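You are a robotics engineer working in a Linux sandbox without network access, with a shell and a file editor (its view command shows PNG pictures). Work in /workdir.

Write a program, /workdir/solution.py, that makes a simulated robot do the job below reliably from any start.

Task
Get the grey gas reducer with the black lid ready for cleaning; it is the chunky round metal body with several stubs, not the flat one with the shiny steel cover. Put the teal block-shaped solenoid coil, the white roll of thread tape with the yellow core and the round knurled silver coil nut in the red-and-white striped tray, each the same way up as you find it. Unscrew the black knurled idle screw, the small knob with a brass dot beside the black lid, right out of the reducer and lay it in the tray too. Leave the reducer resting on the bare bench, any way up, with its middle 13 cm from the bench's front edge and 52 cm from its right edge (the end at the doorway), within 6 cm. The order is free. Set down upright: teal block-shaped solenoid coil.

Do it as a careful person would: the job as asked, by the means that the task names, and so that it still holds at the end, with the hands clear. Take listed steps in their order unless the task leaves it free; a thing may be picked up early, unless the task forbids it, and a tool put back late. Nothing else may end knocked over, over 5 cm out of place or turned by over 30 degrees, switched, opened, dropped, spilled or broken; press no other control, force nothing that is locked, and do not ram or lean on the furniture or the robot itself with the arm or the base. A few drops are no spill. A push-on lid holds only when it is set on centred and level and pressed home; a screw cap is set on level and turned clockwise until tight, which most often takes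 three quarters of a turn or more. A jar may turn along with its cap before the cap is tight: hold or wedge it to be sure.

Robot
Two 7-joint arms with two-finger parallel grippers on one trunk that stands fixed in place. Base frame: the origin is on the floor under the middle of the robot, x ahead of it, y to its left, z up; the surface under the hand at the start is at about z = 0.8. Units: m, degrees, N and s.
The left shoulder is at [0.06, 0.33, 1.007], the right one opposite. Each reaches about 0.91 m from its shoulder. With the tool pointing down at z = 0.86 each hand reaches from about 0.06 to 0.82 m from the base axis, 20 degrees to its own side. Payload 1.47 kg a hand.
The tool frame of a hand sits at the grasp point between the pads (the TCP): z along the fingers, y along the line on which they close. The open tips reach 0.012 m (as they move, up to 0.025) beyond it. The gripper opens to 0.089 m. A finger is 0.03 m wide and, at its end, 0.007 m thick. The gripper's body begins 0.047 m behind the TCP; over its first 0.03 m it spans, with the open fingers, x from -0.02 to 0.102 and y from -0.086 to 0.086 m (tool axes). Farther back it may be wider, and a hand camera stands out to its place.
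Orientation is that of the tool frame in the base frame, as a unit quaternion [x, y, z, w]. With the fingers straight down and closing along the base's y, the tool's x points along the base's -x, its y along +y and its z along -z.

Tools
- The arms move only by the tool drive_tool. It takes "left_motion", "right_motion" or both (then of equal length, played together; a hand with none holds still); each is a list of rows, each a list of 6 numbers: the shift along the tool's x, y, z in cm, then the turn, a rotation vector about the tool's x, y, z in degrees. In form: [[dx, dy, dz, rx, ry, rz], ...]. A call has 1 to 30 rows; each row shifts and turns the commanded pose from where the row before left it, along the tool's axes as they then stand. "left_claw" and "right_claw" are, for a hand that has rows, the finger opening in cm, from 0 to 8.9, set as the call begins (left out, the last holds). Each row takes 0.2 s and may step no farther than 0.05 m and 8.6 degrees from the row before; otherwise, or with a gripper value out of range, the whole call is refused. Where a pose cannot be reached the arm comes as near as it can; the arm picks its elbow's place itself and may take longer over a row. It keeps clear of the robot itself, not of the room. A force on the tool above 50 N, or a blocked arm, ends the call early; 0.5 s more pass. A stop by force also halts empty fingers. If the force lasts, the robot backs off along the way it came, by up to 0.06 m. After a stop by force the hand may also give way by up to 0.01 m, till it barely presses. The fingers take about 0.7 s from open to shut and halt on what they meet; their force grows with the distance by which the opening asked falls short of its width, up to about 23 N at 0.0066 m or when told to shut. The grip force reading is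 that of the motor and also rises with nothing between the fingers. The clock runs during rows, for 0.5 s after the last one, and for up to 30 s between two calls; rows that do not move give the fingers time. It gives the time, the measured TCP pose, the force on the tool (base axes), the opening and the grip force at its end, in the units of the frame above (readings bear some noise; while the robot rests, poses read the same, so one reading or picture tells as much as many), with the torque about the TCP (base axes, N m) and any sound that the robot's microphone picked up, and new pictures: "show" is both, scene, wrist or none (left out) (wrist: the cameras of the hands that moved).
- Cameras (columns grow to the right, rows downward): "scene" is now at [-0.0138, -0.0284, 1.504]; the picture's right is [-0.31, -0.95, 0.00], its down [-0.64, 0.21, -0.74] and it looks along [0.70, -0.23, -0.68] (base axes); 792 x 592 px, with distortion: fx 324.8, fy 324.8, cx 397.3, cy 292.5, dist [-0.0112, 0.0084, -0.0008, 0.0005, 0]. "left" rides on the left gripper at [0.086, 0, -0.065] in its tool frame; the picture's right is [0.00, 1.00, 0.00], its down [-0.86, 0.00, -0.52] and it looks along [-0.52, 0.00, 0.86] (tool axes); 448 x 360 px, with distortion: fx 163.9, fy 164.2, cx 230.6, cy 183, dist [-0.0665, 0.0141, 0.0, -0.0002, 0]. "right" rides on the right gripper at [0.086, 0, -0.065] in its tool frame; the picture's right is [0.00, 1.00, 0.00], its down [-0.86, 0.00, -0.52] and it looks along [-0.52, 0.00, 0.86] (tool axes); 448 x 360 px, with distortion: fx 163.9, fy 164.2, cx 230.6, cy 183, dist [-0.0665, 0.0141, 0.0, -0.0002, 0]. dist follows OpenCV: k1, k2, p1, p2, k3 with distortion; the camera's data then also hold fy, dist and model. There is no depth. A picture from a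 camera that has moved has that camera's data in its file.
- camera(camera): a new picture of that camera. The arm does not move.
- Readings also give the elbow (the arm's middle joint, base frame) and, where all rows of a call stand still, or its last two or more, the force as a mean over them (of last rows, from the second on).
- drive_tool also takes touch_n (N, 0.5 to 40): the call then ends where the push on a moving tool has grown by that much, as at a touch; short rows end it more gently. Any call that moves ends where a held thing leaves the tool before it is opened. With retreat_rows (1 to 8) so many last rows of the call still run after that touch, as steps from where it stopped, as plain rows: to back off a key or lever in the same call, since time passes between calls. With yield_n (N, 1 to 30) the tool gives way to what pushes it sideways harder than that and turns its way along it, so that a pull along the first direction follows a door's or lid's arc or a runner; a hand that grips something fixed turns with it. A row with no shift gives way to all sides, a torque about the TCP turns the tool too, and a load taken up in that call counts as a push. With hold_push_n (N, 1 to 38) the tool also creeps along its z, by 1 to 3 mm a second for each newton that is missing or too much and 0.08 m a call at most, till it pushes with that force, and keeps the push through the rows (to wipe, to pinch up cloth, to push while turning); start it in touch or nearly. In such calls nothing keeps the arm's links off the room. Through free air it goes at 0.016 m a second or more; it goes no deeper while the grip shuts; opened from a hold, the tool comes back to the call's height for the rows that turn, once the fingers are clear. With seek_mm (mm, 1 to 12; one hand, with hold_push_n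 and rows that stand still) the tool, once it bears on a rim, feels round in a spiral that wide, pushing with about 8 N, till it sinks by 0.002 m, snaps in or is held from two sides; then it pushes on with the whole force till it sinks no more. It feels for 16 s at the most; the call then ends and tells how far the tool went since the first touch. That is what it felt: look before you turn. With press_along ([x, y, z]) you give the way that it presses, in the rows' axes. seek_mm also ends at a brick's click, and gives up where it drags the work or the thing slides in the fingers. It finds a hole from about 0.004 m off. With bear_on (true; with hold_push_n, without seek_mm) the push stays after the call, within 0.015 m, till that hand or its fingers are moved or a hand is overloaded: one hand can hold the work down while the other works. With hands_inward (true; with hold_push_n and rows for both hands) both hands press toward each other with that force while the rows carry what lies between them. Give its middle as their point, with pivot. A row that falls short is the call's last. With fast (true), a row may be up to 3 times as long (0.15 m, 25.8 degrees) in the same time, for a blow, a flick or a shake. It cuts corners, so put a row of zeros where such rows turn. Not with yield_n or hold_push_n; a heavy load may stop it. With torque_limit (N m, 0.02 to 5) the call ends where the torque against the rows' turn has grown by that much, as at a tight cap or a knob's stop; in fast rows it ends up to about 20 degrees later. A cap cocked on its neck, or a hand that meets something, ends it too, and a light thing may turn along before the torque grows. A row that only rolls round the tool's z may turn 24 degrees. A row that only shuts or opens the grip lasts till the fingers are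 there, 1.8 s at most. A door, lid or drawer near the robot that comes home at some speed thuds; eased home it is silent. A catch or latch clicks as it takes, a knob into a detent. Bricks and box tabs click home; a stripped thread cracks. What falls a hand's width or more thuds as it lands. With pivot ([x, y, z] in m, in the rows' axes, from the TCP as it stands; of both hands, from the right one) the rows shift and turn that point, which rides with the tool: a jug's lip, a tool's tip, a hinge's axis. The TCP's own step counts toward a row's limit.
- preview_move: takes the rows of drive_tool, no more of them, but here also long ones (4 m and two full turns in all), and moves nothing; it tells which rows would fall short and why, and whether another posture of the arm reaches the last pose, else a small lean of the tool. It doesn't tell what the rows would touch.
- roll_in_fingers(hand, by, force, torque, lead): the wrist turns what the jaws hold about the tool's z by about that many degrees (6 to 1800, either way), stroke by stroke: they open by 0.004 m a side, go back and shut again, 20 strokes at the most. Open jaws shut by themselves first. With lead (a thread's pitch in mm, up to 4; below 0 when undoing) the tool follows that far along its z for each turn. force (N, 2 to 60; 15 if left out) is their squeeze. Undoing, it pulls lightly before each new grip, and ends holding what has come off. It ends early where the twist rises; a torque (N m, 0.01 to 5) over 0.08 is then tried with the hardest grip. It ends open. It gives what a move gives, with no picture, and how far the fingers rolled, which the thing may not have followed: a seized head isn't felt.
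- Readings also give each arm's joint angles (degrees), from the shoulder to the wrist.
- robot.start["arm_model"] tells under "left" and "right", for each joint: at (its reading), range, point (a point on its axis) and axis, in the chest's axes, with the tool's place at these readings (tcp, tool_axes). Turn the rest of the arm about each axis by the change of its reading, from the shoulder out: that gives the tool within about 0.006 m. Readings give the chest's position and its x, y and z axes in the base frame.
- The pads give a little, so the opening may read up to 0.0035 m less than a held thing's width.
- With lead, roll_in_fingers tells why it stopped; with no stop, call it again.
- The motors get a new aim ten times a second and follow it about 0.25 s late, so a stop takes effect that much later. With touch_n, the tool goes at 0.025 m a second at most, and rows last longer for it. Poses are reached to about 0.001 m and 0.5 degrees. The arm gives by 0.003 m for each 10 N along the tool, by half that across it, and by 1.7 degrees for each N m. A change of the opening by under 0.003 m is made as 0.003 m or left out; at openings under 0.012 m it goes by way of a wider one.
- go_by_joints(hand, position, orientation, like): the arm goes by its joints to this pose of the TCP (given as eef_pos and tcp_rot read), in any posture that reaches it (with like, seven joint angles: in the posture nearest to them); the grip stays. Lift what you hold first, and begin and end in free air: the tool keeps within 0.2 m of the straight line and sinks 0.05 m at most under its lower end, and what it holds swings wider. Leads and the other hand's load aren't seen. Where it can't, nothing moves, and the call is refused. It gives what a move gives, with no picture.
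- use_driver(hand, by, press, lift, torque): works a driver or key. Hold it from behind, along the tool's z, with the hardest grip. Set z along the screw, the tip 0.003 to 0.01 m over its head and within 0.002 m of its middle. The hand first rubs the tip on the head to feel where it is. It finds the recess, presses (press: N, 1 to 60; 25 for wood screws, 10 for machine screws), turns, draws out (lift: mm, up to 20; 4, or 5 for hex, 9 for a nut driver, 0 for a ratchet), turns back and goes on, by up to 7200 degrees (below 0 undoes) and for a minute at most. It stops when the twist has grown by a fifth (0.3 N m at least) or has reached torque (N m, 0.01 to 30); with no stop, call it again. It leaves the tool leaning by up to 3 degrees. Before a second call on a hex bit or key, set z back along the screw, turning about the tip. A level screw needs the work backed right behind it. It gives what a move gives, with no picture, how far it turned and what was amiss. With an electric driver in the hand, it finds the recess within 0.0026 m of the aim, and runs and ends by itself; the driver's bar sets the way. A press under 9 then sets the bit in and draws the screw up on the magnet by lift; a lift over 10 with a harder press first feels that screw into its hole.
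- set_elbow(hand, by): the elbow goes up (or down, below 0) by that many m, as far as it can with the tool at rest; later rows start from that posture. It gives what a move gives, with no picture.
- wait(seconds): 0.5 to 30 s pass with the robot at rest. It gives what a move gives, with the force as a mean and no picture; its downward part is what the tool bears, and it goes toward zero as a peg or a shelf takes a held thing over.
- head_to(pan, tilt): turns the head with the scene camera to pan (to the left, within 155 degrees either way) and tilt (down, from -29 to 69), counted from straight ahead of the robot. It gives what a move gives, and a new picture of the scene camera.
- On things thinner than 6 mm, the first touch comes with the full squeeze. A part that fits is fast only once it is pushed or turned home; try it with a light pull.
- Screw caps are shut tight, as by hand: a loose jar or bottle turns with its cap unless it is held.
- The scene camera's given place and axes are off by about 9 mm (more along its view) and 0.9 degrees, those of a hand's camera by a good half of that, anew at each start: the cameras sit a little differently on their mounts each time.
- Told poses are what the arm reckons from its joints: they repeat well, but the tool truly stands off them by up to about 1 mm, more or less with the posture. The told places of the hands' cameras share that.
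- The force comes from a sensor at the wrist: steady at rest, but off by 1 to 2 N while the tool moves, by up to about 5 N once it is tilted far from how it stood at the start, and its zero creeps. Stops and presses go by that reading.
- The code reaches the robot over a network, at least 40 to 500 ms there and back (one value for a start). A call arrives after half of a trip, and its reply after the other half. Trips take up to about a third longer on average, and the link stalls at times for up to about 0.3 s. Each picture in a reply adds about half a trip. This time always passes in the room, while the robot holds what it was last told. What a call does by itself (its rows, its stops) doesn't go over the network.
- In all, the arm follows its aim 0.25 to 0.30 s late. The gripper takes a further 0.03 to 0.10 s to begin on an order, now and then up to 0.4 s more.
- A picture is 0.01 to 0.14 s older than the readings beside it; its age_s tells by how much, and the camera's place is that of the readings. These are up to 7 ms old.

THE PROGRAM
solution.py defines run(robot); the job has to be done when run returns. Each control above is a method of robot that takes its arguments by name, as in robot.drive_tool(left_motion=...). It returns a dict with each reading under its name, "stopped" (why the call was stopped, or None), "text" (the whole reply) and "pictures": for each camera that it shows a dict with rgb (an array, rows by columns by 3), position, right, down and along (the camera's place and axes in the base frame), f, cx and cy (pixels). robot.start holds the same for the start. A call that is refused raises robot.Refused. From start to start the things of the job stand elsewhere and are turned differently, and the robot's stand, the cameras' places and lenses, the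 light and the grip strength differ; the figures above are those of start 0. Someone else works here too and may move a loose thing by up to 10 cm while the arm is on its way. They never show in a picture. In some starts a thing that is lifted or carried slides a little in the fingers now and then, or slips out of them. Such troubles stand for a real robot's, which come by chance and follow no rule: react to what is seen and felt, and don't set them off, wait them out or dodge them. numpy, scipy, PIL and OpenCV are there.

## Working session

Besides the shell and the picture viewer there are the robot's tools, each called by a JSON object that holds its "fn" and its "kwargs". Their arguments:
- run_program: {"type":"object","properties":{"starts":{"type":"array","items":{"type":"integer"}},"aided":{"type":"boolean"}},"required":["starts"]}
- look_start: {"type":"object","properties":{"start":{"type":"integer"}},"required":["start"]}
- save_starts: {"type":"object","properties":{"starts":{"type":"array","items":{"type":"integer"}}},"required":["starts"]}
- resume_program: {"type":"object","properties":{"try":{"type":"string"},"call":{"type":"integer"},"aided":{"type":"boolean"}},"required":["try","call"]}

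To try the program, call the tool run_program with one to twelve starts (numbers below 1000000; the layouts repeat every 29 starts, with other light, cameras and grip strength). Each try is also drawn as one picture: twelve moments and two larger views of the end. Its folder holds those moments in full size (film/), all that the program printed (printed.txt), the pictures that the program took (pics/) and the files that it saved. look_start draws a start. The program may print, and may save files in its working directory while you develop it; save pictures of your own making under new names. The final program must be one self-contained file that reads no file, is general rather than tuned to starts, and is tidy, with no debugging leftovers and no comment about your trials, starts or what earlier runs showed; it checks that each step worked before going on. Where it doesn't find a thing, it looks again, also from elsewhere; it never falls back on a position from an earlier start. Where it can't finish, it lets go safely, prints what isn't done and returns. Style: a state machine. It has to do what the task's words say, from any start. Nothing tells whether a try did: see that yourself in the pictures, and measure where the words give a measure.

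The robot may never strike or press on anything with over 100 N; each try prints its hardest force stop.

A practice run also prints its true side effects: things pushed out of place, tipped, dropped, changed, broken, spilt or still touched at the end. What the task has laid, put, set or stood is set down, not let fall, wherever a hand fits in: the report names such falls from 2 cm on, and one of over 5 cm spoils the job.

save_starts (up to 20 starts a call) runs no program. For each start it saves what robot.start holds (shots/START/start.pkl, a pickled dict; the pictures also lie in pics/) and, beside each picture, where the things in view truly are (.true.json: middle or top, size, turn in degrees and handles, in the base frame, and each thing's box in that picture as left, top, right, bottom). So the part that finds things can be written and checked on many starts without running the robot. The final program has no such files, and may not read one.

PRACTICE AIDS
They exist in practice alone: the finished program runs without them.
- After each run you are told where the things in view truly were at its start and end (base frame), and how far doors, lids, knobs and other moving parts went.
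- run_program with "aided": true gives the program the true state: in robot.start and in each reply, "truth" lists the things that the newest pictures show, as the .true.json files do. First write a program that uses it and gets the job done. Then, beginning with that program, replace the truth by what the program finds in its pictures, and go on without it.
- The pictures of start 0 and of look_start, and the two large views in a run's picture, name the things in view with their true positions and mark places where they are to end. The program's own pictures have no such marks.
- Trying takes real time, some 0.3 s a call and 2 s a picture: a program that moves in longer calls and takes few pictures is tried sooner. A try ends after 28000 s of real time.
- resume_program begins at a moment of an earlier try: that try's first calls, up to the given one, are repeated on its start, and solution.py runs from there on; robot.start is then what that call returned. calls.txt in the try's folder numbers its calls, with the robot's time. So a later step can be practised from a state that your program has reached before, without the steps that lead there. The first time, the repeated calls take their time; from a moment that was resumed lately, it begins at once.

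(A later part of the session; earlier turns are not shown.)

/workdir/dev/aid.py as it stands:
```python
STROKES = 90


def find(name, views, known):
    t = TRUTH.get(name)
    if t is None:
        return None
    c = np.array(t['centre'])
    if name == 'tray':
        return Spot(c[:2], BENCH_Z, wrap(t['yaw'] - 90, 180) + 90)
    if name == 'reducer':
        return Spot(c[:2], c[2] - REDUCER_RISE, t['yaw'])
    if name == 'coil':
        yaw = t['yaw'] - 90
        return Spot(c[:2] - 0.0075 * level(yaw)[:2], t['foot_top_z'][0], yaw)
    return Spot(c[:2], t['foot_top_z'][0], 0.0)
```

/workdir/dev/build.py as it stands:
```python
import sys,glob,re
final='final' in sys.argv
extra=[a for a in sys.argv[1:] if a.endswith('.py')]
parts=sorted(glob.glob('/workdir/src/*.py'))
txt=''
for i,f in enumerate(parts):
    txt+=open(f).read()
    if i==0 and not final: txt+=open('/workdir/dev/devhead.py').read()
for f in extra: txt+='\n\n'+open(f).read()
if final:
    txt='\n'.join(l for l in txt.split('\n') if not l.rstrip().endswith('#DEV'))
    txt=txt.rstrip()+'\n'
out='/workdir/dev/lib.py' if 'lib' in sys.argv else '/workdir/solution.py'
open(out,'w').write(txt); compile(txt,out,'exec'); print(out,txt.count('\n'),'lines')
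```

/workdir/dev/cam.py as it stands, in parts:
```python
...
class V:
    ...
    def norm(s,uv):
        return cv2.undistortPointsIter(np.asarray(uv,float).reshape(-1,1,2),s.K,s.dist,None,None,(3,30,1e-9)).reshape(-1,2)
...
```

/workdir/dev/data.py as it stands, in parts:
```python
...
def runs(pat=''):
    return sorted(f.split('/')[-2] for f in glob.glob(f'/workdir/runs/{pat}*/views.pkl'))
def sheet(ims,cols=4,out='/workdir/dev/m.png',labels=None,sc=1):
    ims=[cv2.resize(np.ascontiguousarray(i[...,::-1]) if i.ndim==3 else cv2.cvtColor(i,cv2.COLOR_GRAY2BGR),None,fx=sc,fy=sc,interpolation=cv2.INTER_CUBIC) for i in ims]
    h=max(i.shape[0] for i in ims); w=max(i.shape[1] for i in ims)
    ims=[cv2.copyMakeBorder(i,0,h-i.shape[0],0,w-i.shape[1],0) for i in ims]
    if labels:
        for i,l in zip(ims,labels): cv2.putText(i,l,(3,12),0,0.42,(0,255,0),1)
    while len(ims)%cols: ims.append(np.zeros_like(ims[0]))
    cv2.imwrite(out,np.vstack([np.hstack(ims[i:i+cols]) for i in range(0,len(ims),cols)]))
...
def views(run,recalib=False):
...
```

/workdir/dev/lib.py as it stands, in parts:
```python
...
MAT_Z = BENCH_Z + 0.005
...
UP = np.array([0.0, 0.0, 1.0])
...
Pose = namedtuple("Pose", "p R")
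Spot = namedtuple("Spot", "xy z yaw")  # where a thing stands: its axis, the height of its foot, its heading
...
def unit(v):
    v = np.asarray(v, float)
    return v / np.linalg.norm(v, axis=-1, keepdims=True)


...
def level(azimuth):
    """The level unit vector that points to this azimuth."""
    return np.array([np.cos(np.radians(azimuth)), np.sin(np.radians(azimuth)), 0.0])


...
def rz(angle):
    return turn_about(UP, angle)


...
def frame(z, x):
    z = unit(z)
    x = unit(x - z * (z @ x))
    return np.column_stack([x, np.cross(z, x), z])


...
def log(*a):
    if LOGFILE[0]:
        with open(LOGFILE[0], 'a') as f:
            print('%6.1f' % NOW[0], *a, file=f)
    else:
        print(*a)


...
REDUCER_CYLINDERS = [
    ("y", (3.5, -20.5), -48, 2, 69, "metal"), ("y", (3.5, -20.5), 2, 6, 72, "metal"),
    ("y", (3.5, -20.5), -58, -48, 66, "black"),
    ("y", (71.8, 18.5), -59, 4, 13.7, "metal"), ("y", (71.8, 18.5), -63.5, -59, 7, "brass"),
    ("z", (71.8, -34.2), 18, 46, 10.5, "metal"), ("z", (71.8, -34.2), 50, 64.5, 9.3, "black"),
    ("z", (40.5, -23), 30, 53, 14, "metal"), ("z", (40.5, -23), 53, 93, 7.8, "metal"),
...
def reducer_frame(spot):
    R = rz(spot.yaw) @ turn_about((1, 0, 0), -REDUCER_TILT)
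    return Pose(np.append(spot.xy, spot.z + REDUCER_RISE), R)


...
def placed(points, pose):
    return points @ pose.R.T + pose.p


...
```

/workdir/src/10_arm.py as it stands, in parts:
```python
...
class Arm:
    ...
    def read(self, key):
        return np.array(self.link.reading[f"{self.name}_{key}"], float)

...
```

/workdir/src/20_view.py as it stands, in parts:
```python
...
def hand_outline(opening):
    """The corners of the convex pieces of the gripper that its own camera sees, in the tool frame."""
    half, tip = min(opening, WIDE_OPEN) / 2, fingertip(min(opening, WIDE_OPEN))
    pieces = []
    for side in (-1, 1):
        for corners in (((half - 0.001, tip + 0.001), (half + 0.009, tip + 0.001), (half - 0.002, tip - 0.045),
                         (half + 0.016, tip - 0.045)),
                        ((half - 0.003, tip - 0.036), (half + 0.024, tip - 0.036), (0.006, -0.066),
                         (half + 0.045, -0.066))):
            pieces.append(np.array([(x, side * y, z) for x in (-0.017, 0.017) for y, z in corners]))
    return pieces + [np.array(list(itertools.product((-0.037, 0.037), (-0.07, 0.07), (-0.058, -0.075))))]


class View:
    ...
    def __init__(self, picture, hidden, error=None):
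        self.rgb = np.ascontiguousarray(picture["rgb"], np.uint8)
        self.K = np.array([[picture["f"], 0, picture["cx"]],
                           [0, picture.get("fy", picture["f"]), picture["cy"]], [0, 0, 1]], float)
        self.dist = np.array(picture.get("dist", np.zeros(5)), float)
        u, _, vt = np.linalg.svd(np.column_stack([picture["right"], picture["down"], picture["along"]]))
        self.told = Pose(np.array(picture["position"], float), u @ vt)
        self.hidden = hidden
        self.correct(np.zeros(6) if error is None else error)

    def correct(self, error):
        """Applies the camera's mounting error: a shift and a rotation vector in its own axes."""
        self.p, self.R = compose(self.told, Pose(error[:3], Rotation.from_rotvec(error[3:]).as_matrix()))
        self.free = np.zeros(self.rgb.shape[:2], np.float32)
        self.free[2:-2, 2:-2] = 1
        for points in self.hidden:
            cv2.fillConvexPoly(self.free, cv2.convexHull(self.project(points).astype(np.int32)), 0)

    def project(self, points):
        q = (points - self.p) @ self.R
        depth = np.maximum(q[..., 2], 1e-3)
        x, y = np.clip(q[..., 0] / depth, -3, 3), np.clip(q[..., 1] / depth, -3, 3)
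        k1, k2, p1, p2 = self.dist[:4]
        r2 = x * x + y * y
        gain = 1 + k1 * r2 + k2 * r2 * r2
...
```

View /workdir/dev/m.png

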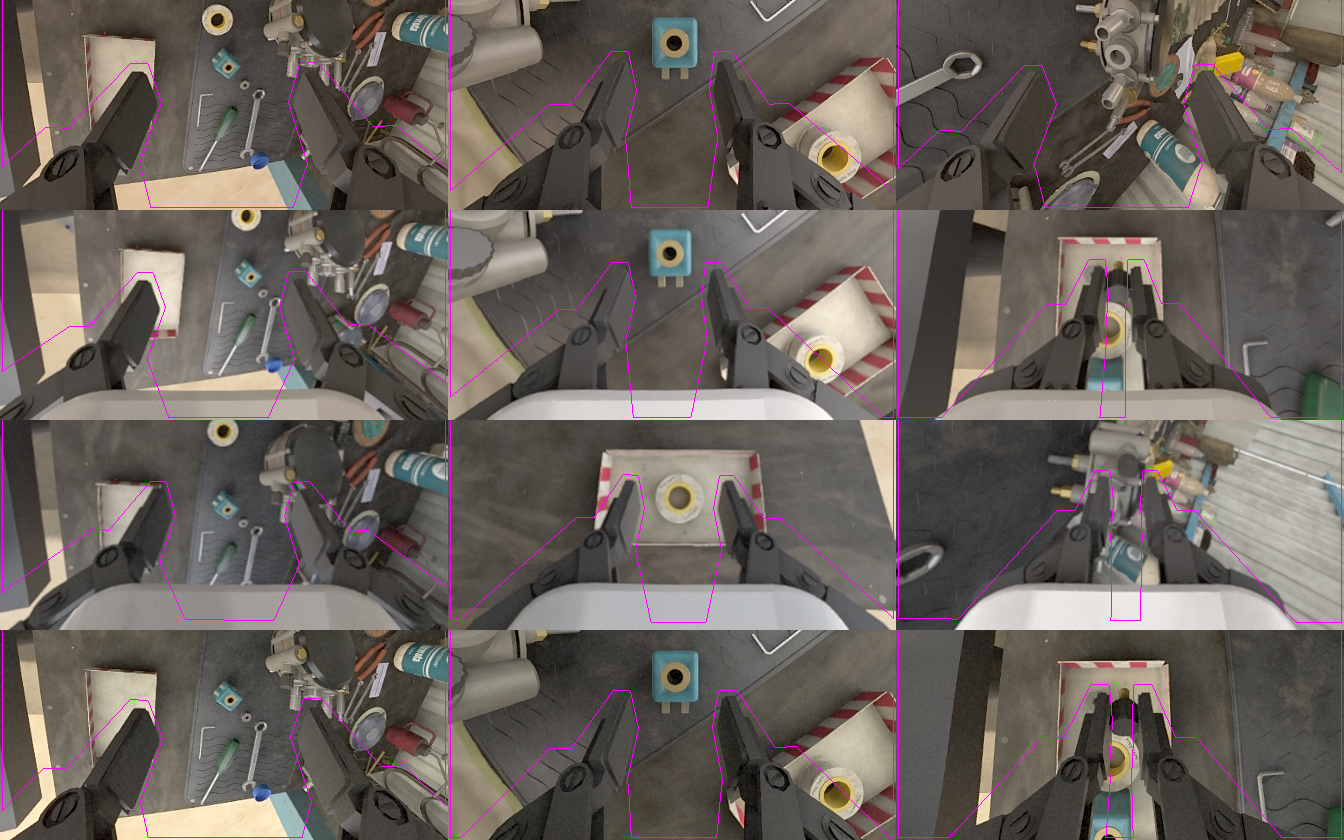

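```bash
cd /workdir; python3 - <<'E'
s=open('/workdir/src/20_view.py').read()
s=s.replace("""((half - 0.003, tip - 0.036), (half + 0.024, tip - 0.036), (0.006, -0.066),
                         (half + 0.045, -0.066))""","""((half - 0.002, tip - 0.039), (half + 0.019, tip - 0.039), (0.008, -0.066),
                         (half + 0.036, -0.066))""").replace("(-0.058, -0.075))))]","(-0.048, -0.075))))]")
open('/workdir/src/20_view.py','w').write(s)
E
python3 dev/build.py dev/aid.py lib
cat > dev/t6.py <<'E'
import sys; sys.path.insert(0,'/workdir/dev')
from data import *; import lib; from lib import *
R=[views(r) for r in runs('014')]
def rect(v,c,yaw,half,px,plane='xy'):
    g=np.arange(-half,half+1e-9,px); X,Y=np.meshgrid(g,g[::-1])
    P=np.stack([X,Y,0*X],-1)@rz(yaw).T+c
    uv=v.project(P).astype(np.float32)
    return cv2.remap(v.rgb,uv[...,0],uv[...,1],cv2.INTER_CUBIC).astype(float),cv2.remap(v.free,uv[...,0],uv[...,1],cv2.INTER_LINEAR)
ims=[]
for name,half,px,dz,chain in (('tape',.04,.0002,.008,('pick_part',)),('coil',.04,.0002,.0195,('pick_part',)),('nut',.04,.0002,.0065,('pick_part',)),('tray',.11,.00055,.011,('survey',))):
    A=0;W=0
    for recs in R:
        for r in recs:
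            if r['chain'][-1] in chain and (r['task']==name or name=='tray'):
                t=r['truth'][name]; im,w=rect(r['v'],np.array(t['centre'])+dz*UP,t['yaw'] if name!='tray' else 90,half,px)
                A=A+im*w[...,None];W=W+w
    im=(255*(A/np.maximum(W,1e-6)[...,None]/255)**0.7).astype(np.uint8)
    for k in range(-4,5):
        u=int(200+k*(0.01 if name!='tray' else 0.025)/px); im[u,:8]=im[:8,u]=(255,0,255); im[u,196:204:2]=(255,0,255); im[196:204:2,u]=(255,0,255)
    ims.append(im)
    if name in('tape','nut'):
        yy,xx=np.indices(W.shape); rr=np.hypot(yy-200,xx-200)*px*1000; M=A/np.maximum(W,1e-6)[...,None]
        print(name,[(k,M[abs(rr-k)<.3].mean(0).round().astype(int).tolist()) for k in (range(9,31) if name=='tape' else range(0,14))])
# side views: crops
for name,sel in (('coil',(1,2,4,6)),('nut',(1,2,4,6))):
    for k in sel:
        best=max((r for r in R[3] if np.linalg.norm(r['v'].p-r['truth'][name]['centre'])<0.3 and r['v'].free[tuple(np.clip(r['v'].project(np.array(r['truth'][name]['centre']))[::-1].astype(int),0,[359,447]))]>0),key=lambda r:unit(r['v'].p-r['truth'][name]['centre'])@level(k*60+r['truth'][name]['yaw'])-2*np.linalg.norm(r['v'].p-r['truth'][name]['centre']))
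        u=best['v'].project(np.array(best['truth'][name]['centre']))
        ims.append(cv2.resize(cv2.getRectSubPix(best['v'].rgb,(67,67),tuple(u)),(401,401),interpolation=cv2.INTER_CUBIC))
sheet(ims,4)
E
python3 dev/t6.py
```

```text
/workdir/dev/lib.py 1044 lines
tape [(9, [47, 34, 8]), (10, [50, 36, 8]), (11, [56, 40, 9]), (12, [71, 53, 14]), (13, [97, 76, 26]), (14, [130, 106, 44]), (15, [151, 125, 55]), (16, [158, 132, 62]), (17, [156, 133, 71]), (18, [148, 130, 82]), (19, [143, 131, 98]), (20, [142, 133, 111]), (21, [141, 134, 117]), (22, [138, 132, 118]), (23, [136, 130, 116]), (24, [136, 131, 117]), (25, [138, 133, 119]), (26, [137, 131, 118]), (27, [124, 119, 107]), (28, [94, 90, 81]), (29, [66, 64, 58]), (30, [50, 48, 45])]
nut [(0, [6, 6, 5]), (1, [6, 6, 6]), (2, [14, 14, 13]), (3, [30, 29, 27]), (4, [47, 45, 42]), (5, [61, 59, 55]), (6, [70, 67, 63]), (7, [72, 69, 64]), (8, [71, 68, 64]), (9, [67, 65, 61]), (10, [61, 59, 56]), (11, [52, 50, 48]), (12, [41, 40, 39]), (13, [35, 34, 33])]
```

View /workdir/dev/m.png

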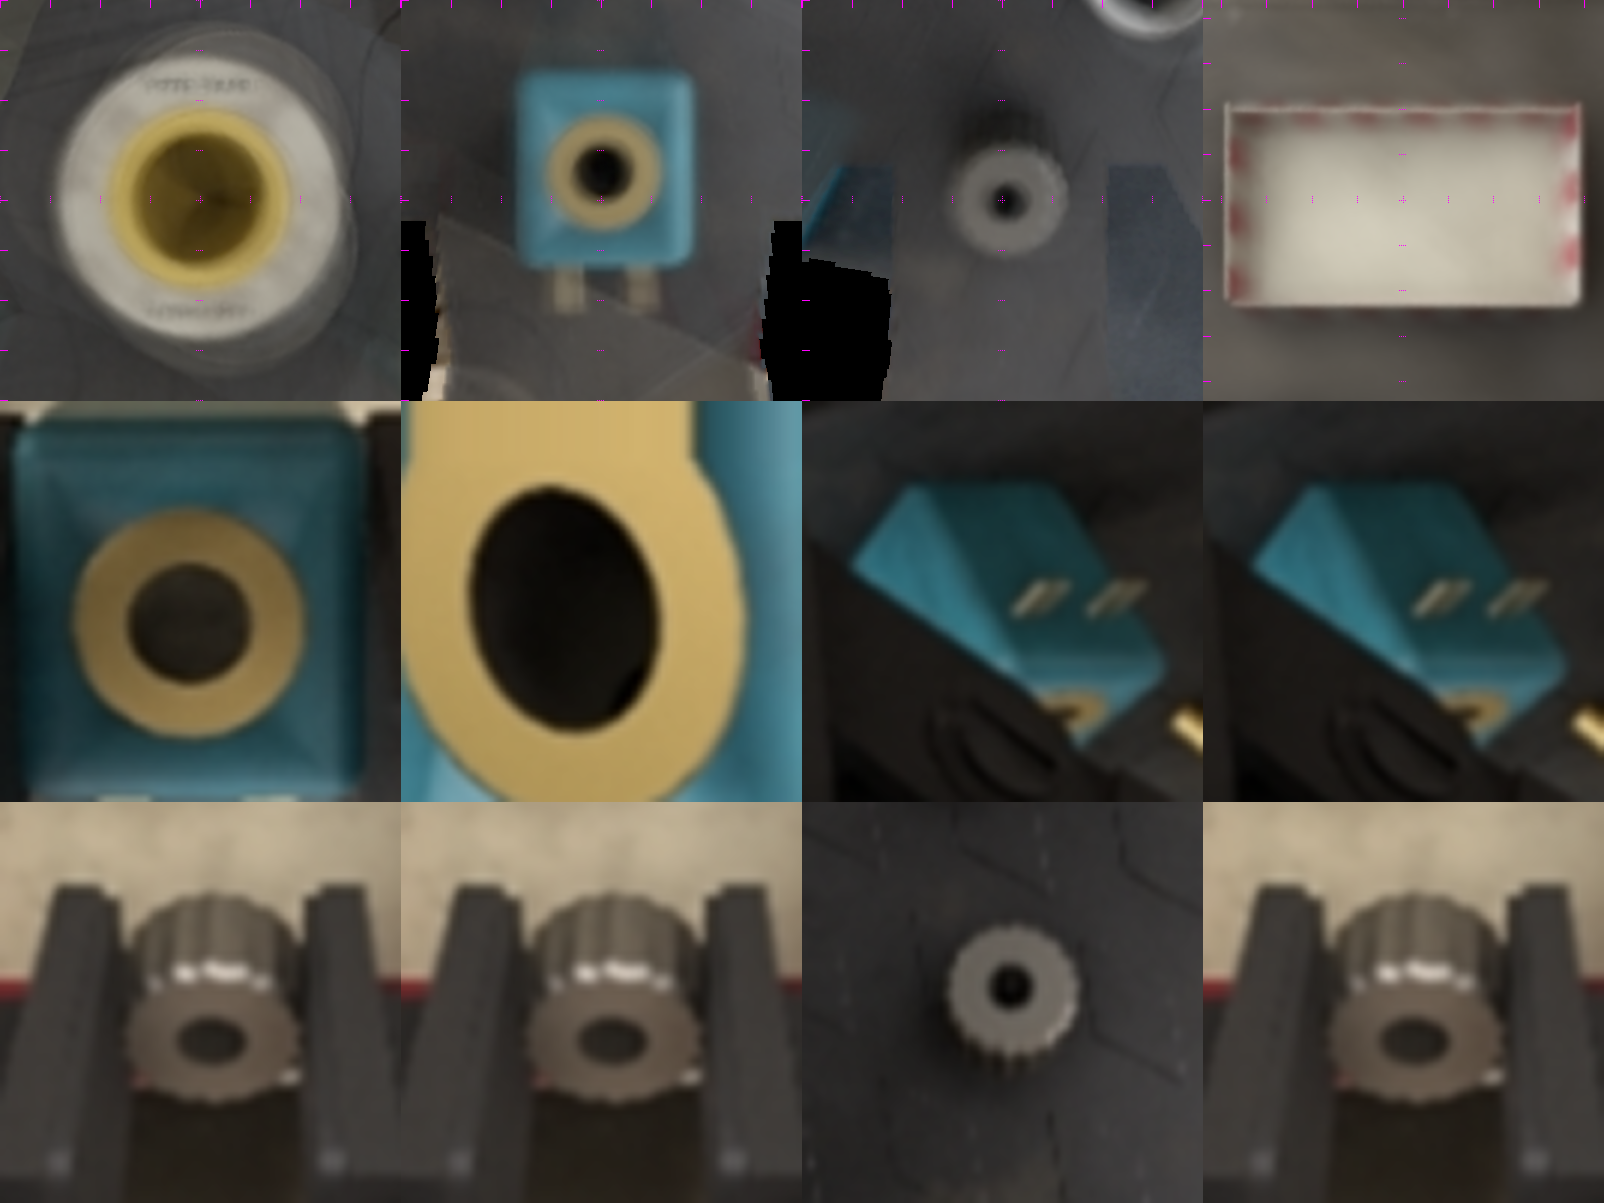

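```bash
cd /workdir; cat > dev/t7.py <<'E'
import sys; sys.path.insert(0,'/workdir/dev')
from data import *; import lib; from lib import *
R=[views(r) for r in runs('014')]
def circles():
    t=np.linspace(0,2*np.pi,50)
    for ax,c,a,b,r,f in REDUCER_CYLINDERS:
        for h in (a,b):
            u=c[0]+r*np.cos(t); v=c[1]+r*np.sin(t); w=np.full_like(t,h)
            yield (np.column_stack([u,w,v]) if ax=='y' else np.column_stack([u,v,w]))/1000
ims=[]
recs=R[3]; t=recs[0]['truth']['reducer']; F=reducer_frame(Spot(np.array(t['centre'][:2]),MAT_Z,168))
sel=[r for r in recs if r['chain'][-1]=='approach_screw'][:4]+[r for r in recs if r['chain'][-1]=='grip_reducer'][-1:]+[recs[7]]
for r in sel:
    v=r['v']; u=v.project(F.p+0.02*UP); d=np.linalg.norm(F.p-v.p); s=int(0.115*164/d*1.15); k=600/(2*s)
    M=np.array([[k,0,300-k*u[0]],[0,k,300-k*u[1]]])
    im=cv2.warpAffine((255*(v.rgb/255.)**0.65).astype(np.uint8),M,(600,600),flags=cv2.INTER_CUBIC)
    if len(sys.argv)>1:
      for c in circles(): cv2.polylines(im,[((v.project(placed(c,F))*k+M[:,2])*8).astype(np.int32)],False,(0,255,0),1,cv2.LINE_AA,3)
    ims.append(im)
sheet(ims,3)
E
python3 dev/t7.py
```

```text
(no output)
```

View /workdir/dev/m.png

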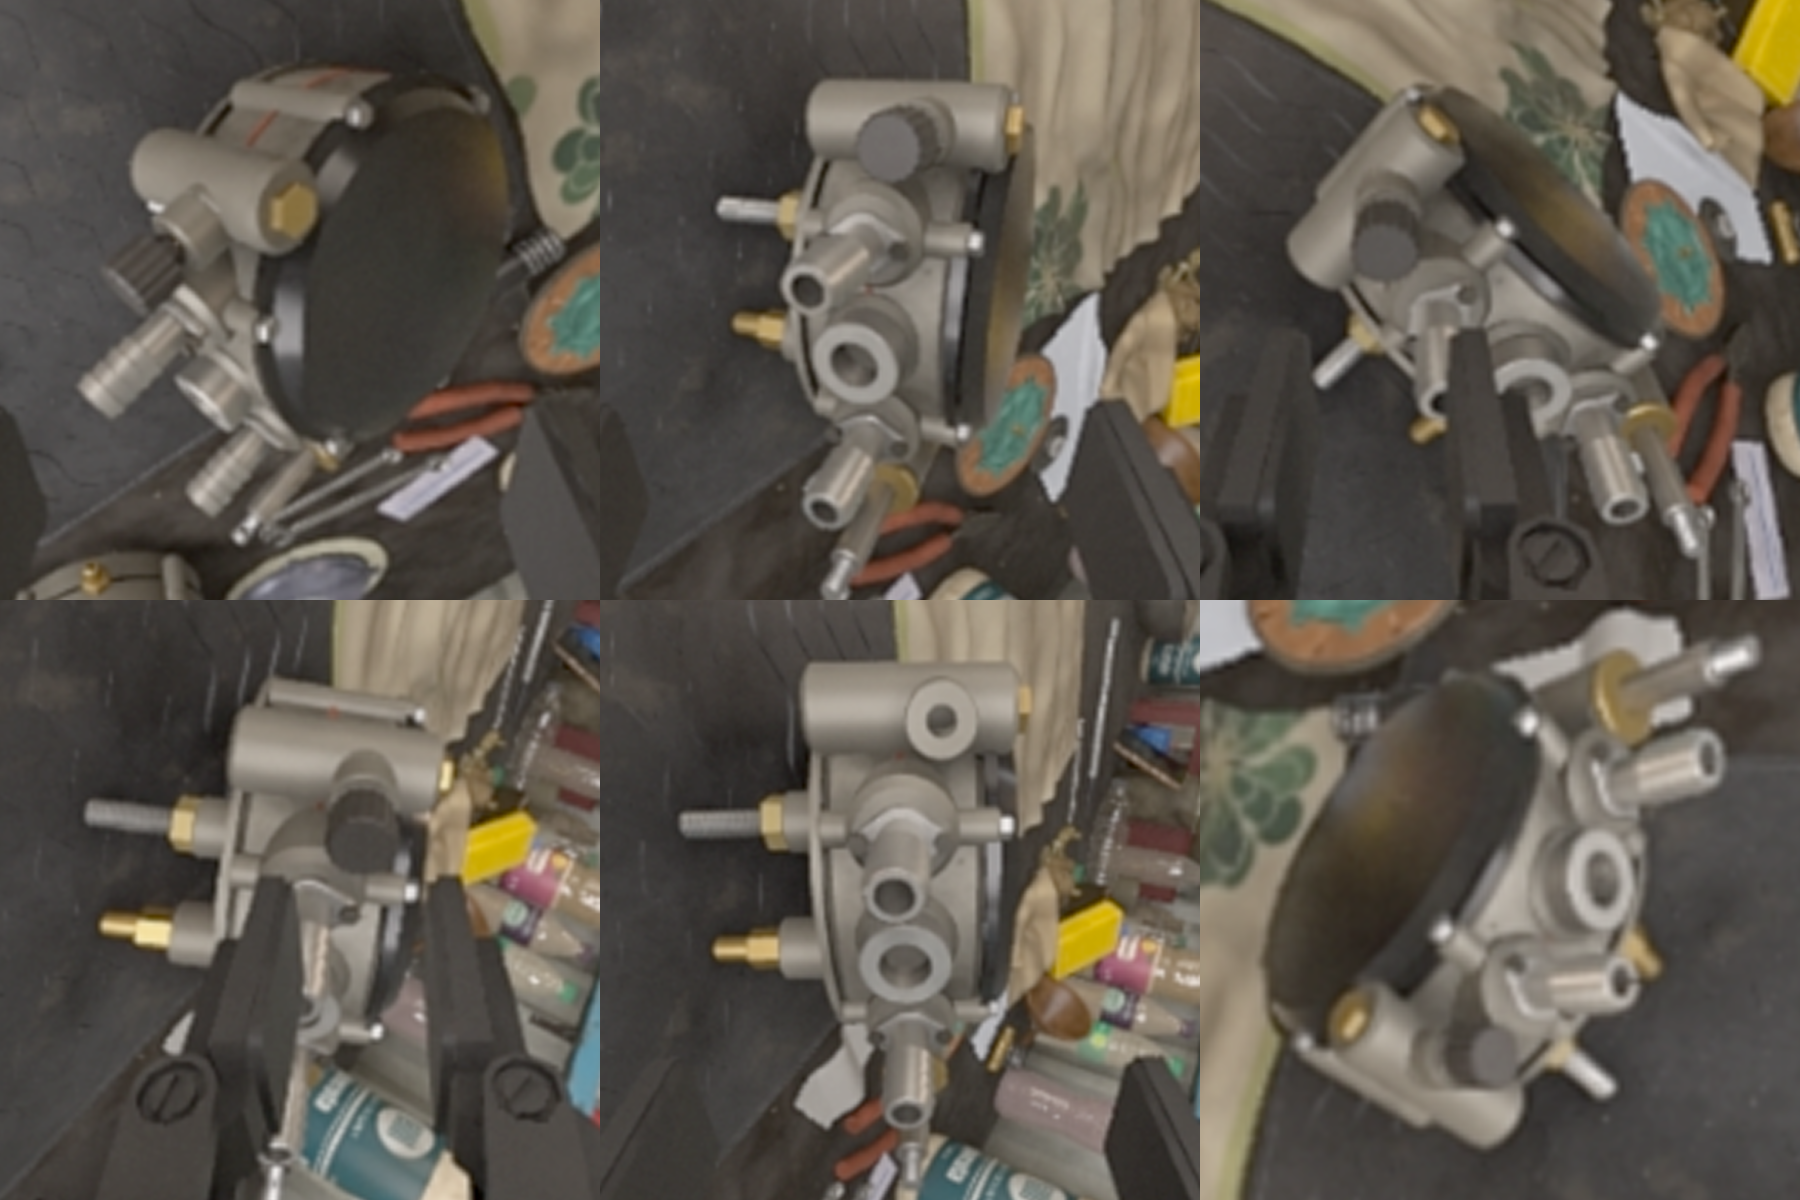

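```bash
cd /workdir; python3 - <<'E'
s=open('/workdir/src/20_view.py').read()
s=s.replace('''        self.hidden = hidden
''','''        red, green, blue = np.moveaxis(cv2.GaussianBlur(np.float32(self.rgb), (0, 0), 0.6) + 8, -1, 0)
        self.tones = np.log(np.dstack([(red + green + blue) / 3, (red + green) / (2 * blue), red / green]))
        self.hidden = hidden
''')
s=s.replace('''            cv2.fillConvexPoly(self.free, cv2.convexHull(self.project(points).astype(np.int32)), 0)
''','''            cv2.fillConvexPoly(self.free, cv2.convexHull(self.project(points).astype(np.int32)), 0)

    def sample(self, points):
        """The tones (light, yellow, red) at a table of points, and whether each of them is in sight."""
        pixels = np.float32(self.project(points))
        return (cv2.remap(self.tones, pixels, None, cv2.INTER_LINEAR),
                cv2.remap(self.free, pixels, None, cv2.INTER_LINEAR))
''')
open('/workdir/src/20_view.py','w').write(s)
E
cat > src/30_match.py <<'E'

# ---------------------------------------------------------------- matching edges

# A thing is known by its edges. Each sample of an edge has a point, the direction out of its face, the face's normal,
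# the change of tones to expect (as weights), and whether it only shows where the face is on the thing's outline.
Edges = namedtuple("Edges", "points outward facing contrast outline")
LIGHT, YELLOW, RED = np.eye(3)
X, Y, Z = np.eye(3)


def edge_samples(points, outward, facing, contrast, outline):
    count = len(points)
    return Edges(np.asarray(points) / 1000, np.broadcast_to(outward, (count, 3)), np.tile(facing, (count, 1)),
                 np.tile(contrast, (count, 1)), np.full(count, outline))


def circle(centre, facing, radius, contrast, count=20, outline=False):
    """The edge of a round face; sizes in mm."""
    axes, angles = frame(facing, Y if abs(facing[0]) > 0.9 else X), np.arange(count) * 2 * np.pi / count
    outward = np.outer(np.cos(angles), axes[:, 0]) + np.outer(np.sin(angles), axes[:, 1])
    return edge_samples(np.array(centre) + radius * outward, outward, facing, contrast, outline)


def line(start, end, outward, facing, contrast, count, outline=False):
    return edge_samples(np.linspace(start, end, count), outward, facing, contrast, outline)


def rectangle(centre, u, v, contrast, count, outline=False):
    """The edge of the face that spans centre ± u ± v; sizes in mm."""
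    centre, facing = np.array(centre, float), unit(np.cross(u, v))
    return joined(*(line(centre + out - 0.8 * along, centre + out + 0.8 * along, unit(out), facing, contrast, count,
                         outline) for out, along in ((u, v), (-u, v), (v, u), (-v, u))))


def joined(*edges):
    return Edges(*(np.concatenate(column) for column in zip(*edges)))


def moved(edges, pose):
    return edges._replace(points=placed(edges.points, pose), outward=edges.outward @ pose.R.T,
                          facing=edges.facing @ pose.R.T)


def agreement(edges, poses, views, spread=0.0):
    """For each pose, how well the edges show in the views: 1 for all of them clearly, 0 for chance."""
    turns = np.array([pose.R.T for pose in poses])
    points = edges.points @ turns + np.array([pose.p for pose in poses])[:, None]
    outward, facing = edges.outward @ turns, edges.facing @ turns
    total, seen = 0.0, 0.1 * len(edges.points)
    for view in views:
        distance = np.linalg.norm(view.p - points, axis=-1, keepdims=True)
        toward = (view.p - points) / distance
        reach = outward * np.maximum(spread, 1.2 * distance / view.K[0, 0])
        (inside, free_inside), (outside, free_outside) = view.sample(points - reach), view.sample(points + reach)
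        weight = free_inside * free_outside * np.clip(3 * (facing * toward).sum(-1) - 0.5, 0, 1)
        weight = weight * np.where(edges.outline, np.clip(0.5 - 4 * (outward * toward).sum(-1), 0, 1), 1)
        total = total + (weight * np.tanh(((inside - outside) * edges.contrast).sum(-1))).sum(1)
        seen = seen + weight.sum(1)
    return total / seen


def refine(edges, pose, views, freedom, spread=0.0):
    """Climbs to the best agreement nearby. freedom names what may change: x, y, z, and a, b, c for turns about them."""
    size = np.sqrt(((edges.points - edges.points.mean(0)) ** 2).sum(1).mean())
    pivot = edges.points.mean(0)
    axes = np.eye(6)[["xyzabc".index(letter) for letter in freedom]]
    pairs = [a + sign * b for a, b in itertools.combinations(axes, 2) for sign in (-1, 1)]
    moves = np.vstack([axes, *pairs])
    moves = np.vstack([np.zeros(6), moves, -moves])
    step = max(spread, 0.001)
    for _ in range(60):
        turned = Rotation.from_rotvec(moves[:, 3:] * step / size).as_matrix() @ pose.R
        poses = [Pose(pose.p + step * move[:3] + (pose.R - R) @ pivot, R) for move, R in zip(moves, turned)]
        scores = agreement(edges, poses, views, spread)
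        best = int(np.argmax(scores))
        pose = poses[best]
        if best == 0:
            step /= 2
            if step < max(spread / 3, 0.00012):
                break
    return pose, float(scores[best])


def scan(edges, views, low, high, height, spread, count):
    """The best few places between the corners low and high for edges that lie flat at this height."""
    cell = 0.7 * spread
    margin = int(abs(edges.points[:, :2]).max() / cell) + 3
    xs, ys = (np.arange(a - margin * cell, b + margin * cell, cell) for a, b in zip(low, high))
    grid = np.stack([*np.meshgrid(xs, ys, indexing="ij"), np.full((len(xs), len(ys)), height)], -1)
    samples = [view.sample(grid) for view in views]
    seen = sum(free for _, free in samples)
    tones = sum(tones * free[..., None] for tones, free in samples) / np.maximum(seen, 1e-3)[..., None]
    tones[seen < 0.9] = np.nan

    def window(offset):
        i, j = margin + np.round(offset[:2] / cell).astype(int)
        return tones[i:i + len(xs) - 2 * margin, j:j + len(ys) - 2 * margin]

    score = sum(np.nan_to_num(np.tanh((window(point - spread * out) - window(point + spread * out)) @ contrast))
                for point, out, contrast in zip(edges.points, edges.outward, np.float32(edges.contrast)))
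    peaks = np.argwhere((score == ndimage.maximum_filter(score, 7)) & (score > 0.15 * len(edges.points)))
    peaks = peaks[np.argsort(-score[tuple(peaks.T)])[:count]] + margin
    return [np.array([xs[i], ys[j], height]) for i, j in peaks]

E
python3 dev/build.py dev/aid.py lib
cat > dev/t8.py <<'E'
import sys; sys.path.insert(0,'/workdir/dev')
from data import *; import lib; from lib import *
R=[views(r) for r in runs('014')]
sets=[]
for recs in R:
    t=recs[3]['truth']['reducer']; c=np.array(t['centre'][:2]); c=np.array([0.733,0.0825])+np.round((c-[0.733,0.0825])/0.05)*0.05
    F=reducer_frame(Spot(c,MAT_Z,168))
    a=[r for r in recs if r['chain'][-1]=='approach_screw']; t0=a[0]['time']
    before=[r['v'] for r in recs if r['time']<t0+25 and np.linalg.norm(r['v'].p-F.p)<0.30]
    after=[r['v'] for r in recs if r['chain'][-1]=='grip_reducer'][:3]
    sets.append((F,before,after))
print([len(s[1]) for s in sets])
def fit(name,make,x0,which=1):
    f=lambda x:-np.mean([agreement(make(x),[s[0]],s[which])[0] for s in sets])
    x0=np.array(x0,float); r=minimize(f,x0,method='Nelder-Mead',options=dict(initial_simplex=np.vstack([x0,x0+1.5*np.eye(len(x0))]),xatol=0.05,fatol=1e-4))
    print(name,r.x.round(1),'%.2f -> %.2f'%(-f(x0),-r.fun),[round(agreement(make(r.x),[s[0]],s[which])[0],2) for s in sets])
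ann=lambda x:joined(circle(x[:3],Z,x[3],-2*LIGHT),circle(x[:3],Z,x[4],2*LIGHT,outline=True))
fit('stub1',ann,[40.5,-23,93,4.5,7.8]); fit('stub2',ann,[-33.5,-23,93,4.5,7.8]); fit('port',ann,[3.5,-23,66,6,12.5])
fit('plug',lambda x:circle(x[:3],-Y,x[3],3*YELLOW),[71.8,-63.5,18.5,7])
fit('bosstop',lambda x:circle(x[:3],-Y,x[3],2*LIGHT,outline=True),[71.8,-59,18.5,13.7])
fit('knob',lambda x:circle(x[:3],Z,x[3],-2*LIGHT,outline=True),[71.8,-34.2,64.5,9.3])
fit('knobfoot',lambda x:circle(x[:3],Z,x[3],-2*LIGHT),[71.8,-34.2,51,9.3])
fit('flange',lambda x:circle(x[:3],Z,x[3],3*YELLOW),[-72,-26,50,12])
fit('neck',lambda x:circle(x[:3],Z,x[3],-2*LIGHT),[71.8,-34.2,46,3.5],2)
for a in (0,60,120): fit('bolt',lambda x:circle(x[:3],-Y,x[3],2*LIGHT,count=8),[3.5+73.3*np.cos(np.radians(a)),-55,-20.5+73.3*np.sin(np.radians(a)),3])
fit('lid',lambda x:circle(x[:3],-Y,x[3],-2*LIGHT,count=60),[3.5,-48,-20.5,69])
E
python3 dev/t8.py
```

```text
/workdir/dev/lib.py 1156 lines
[11, 12, 16, 11, 12, 14, 14, 14]
stub1 [ 41.1 -22.1  93.9   3.8   8. ] 0.27 -> 0.45 [np.float64(0.25), np.float64(0.6), np.float64(0.55), np.float64(0.6), np.float64(0.4), np.float64(0.51), np.float64(0.26), np.float64(0.42)]
stub2 [-32.3 -22.3  94.9   3.4   7.7] 0.28 -> 0.52 [np.float64(0.37), np.float64(0.53), np.float64(0.55), np.float64(0.78), np.float64(0.54), np.float64(0.5), np.float64(0.46), np.float64(0.4)]
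port [  3.8 -21.5  68.    7.9  14.4] 0.16 -> 0.53 [np.float64(0.32), np.float64(0.62), np.float64(0.66), np.float64(0.7), np.float64(0.52), np.float64(0.48), np.float64(0.47), np.float64(0.46)]
plug [ 71.8 -61.4  20.7   8.5] 0.31 -> 0.50 [np.float64(0.46), np.float64(0.53), np.float64(0.54), np.float64(0.44), np.float64(0.5), np.float64(0.54), np.float64(0.54), np.float64(0.47)]
bosstop [ 70.7 -61.3  20.9   7.5] 0.10 -> 0.52 [np.float64(0.31), np.float64(0.55), np.float64(0.5), np.float64(0.57), np.float64(0.57), np.float64(0.52), np.float64(0.53), np.float64(0.57)]
knob [ 70.6 -33.6  63.   10.9] 0.10 -> 0.25 [np.float64(0.27), np.float64(0.34), np.float64(0.3), np.float64(0.37), np.float64(0.11), np.float64(0.17), np.float64(0.25), np.float64(0.21)]
knobfoot [ 72.  -33.1  51.5   9.3] 0.21 -> 0.24 [np.float64(0.19), np.float64(0.31), np.float64(0.23), np.float64(0.3), np.float64(0.23), np.float64(0.19), np.float64(0.28), np.float64(0.18)]
flange [-69.  -27.8  46.2  13.3] 0.06 -> 0.29 [np.float64(0.24), np.float64(0.29), np.float64(0.3), np.float64(0.29), np.float64(0.33), np.float64(0.28), np.float64(0.3), np.float64(0.31)]
neck [ 73.9 -32.3  50.5   3.9] 0.34 -> 0.76 [np.float64(0.79), np.float64(0.68), np.float64(0.83), np.float64(0.79), np.float64(0.81), np.float64(0.67), np.float64(0.73), np.float64(0.75)]
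bolt [ 75.6 -54.4 -18.4   3.9] 0.31 -> 0.58 [np.float64(0.54), np.float64(0.63), np.float64(0.58), np.float64(0.64), np.float64(0.56), np.float64(0.6), np.float64(0.6), np.float64(0.51)]
bolt [ 40.4 -53.9  44.9   3.4] 0.34 -> 0.58 [np.float64(0.4), np.float64(0.77), np.float64(0.61), np.float64(0.69), np.float64(0.64), np.float64(0.51), np.float64(0.42), np.float64(0.62)]
bolt [-31.9 -54.   45.6   3.8] 0.40 -> 0.63 [np.float64(0.53), np.float64(0.81), np.float64(0.54), np.float64(0.7), np.float64(0.66), np.float64(0.61), np.float64(0.61), np.float64(0.55)]
lid [  3.1 -45.7 -17.   71.2] 0.05 -> 0.22 [np.float64(0.15), np.float64(0.23), np.float64(0.27), np.float64(0.24), np.float64(0.24), np.float64(0.17), np.float64(0.2), np.float64(0.27)]
```

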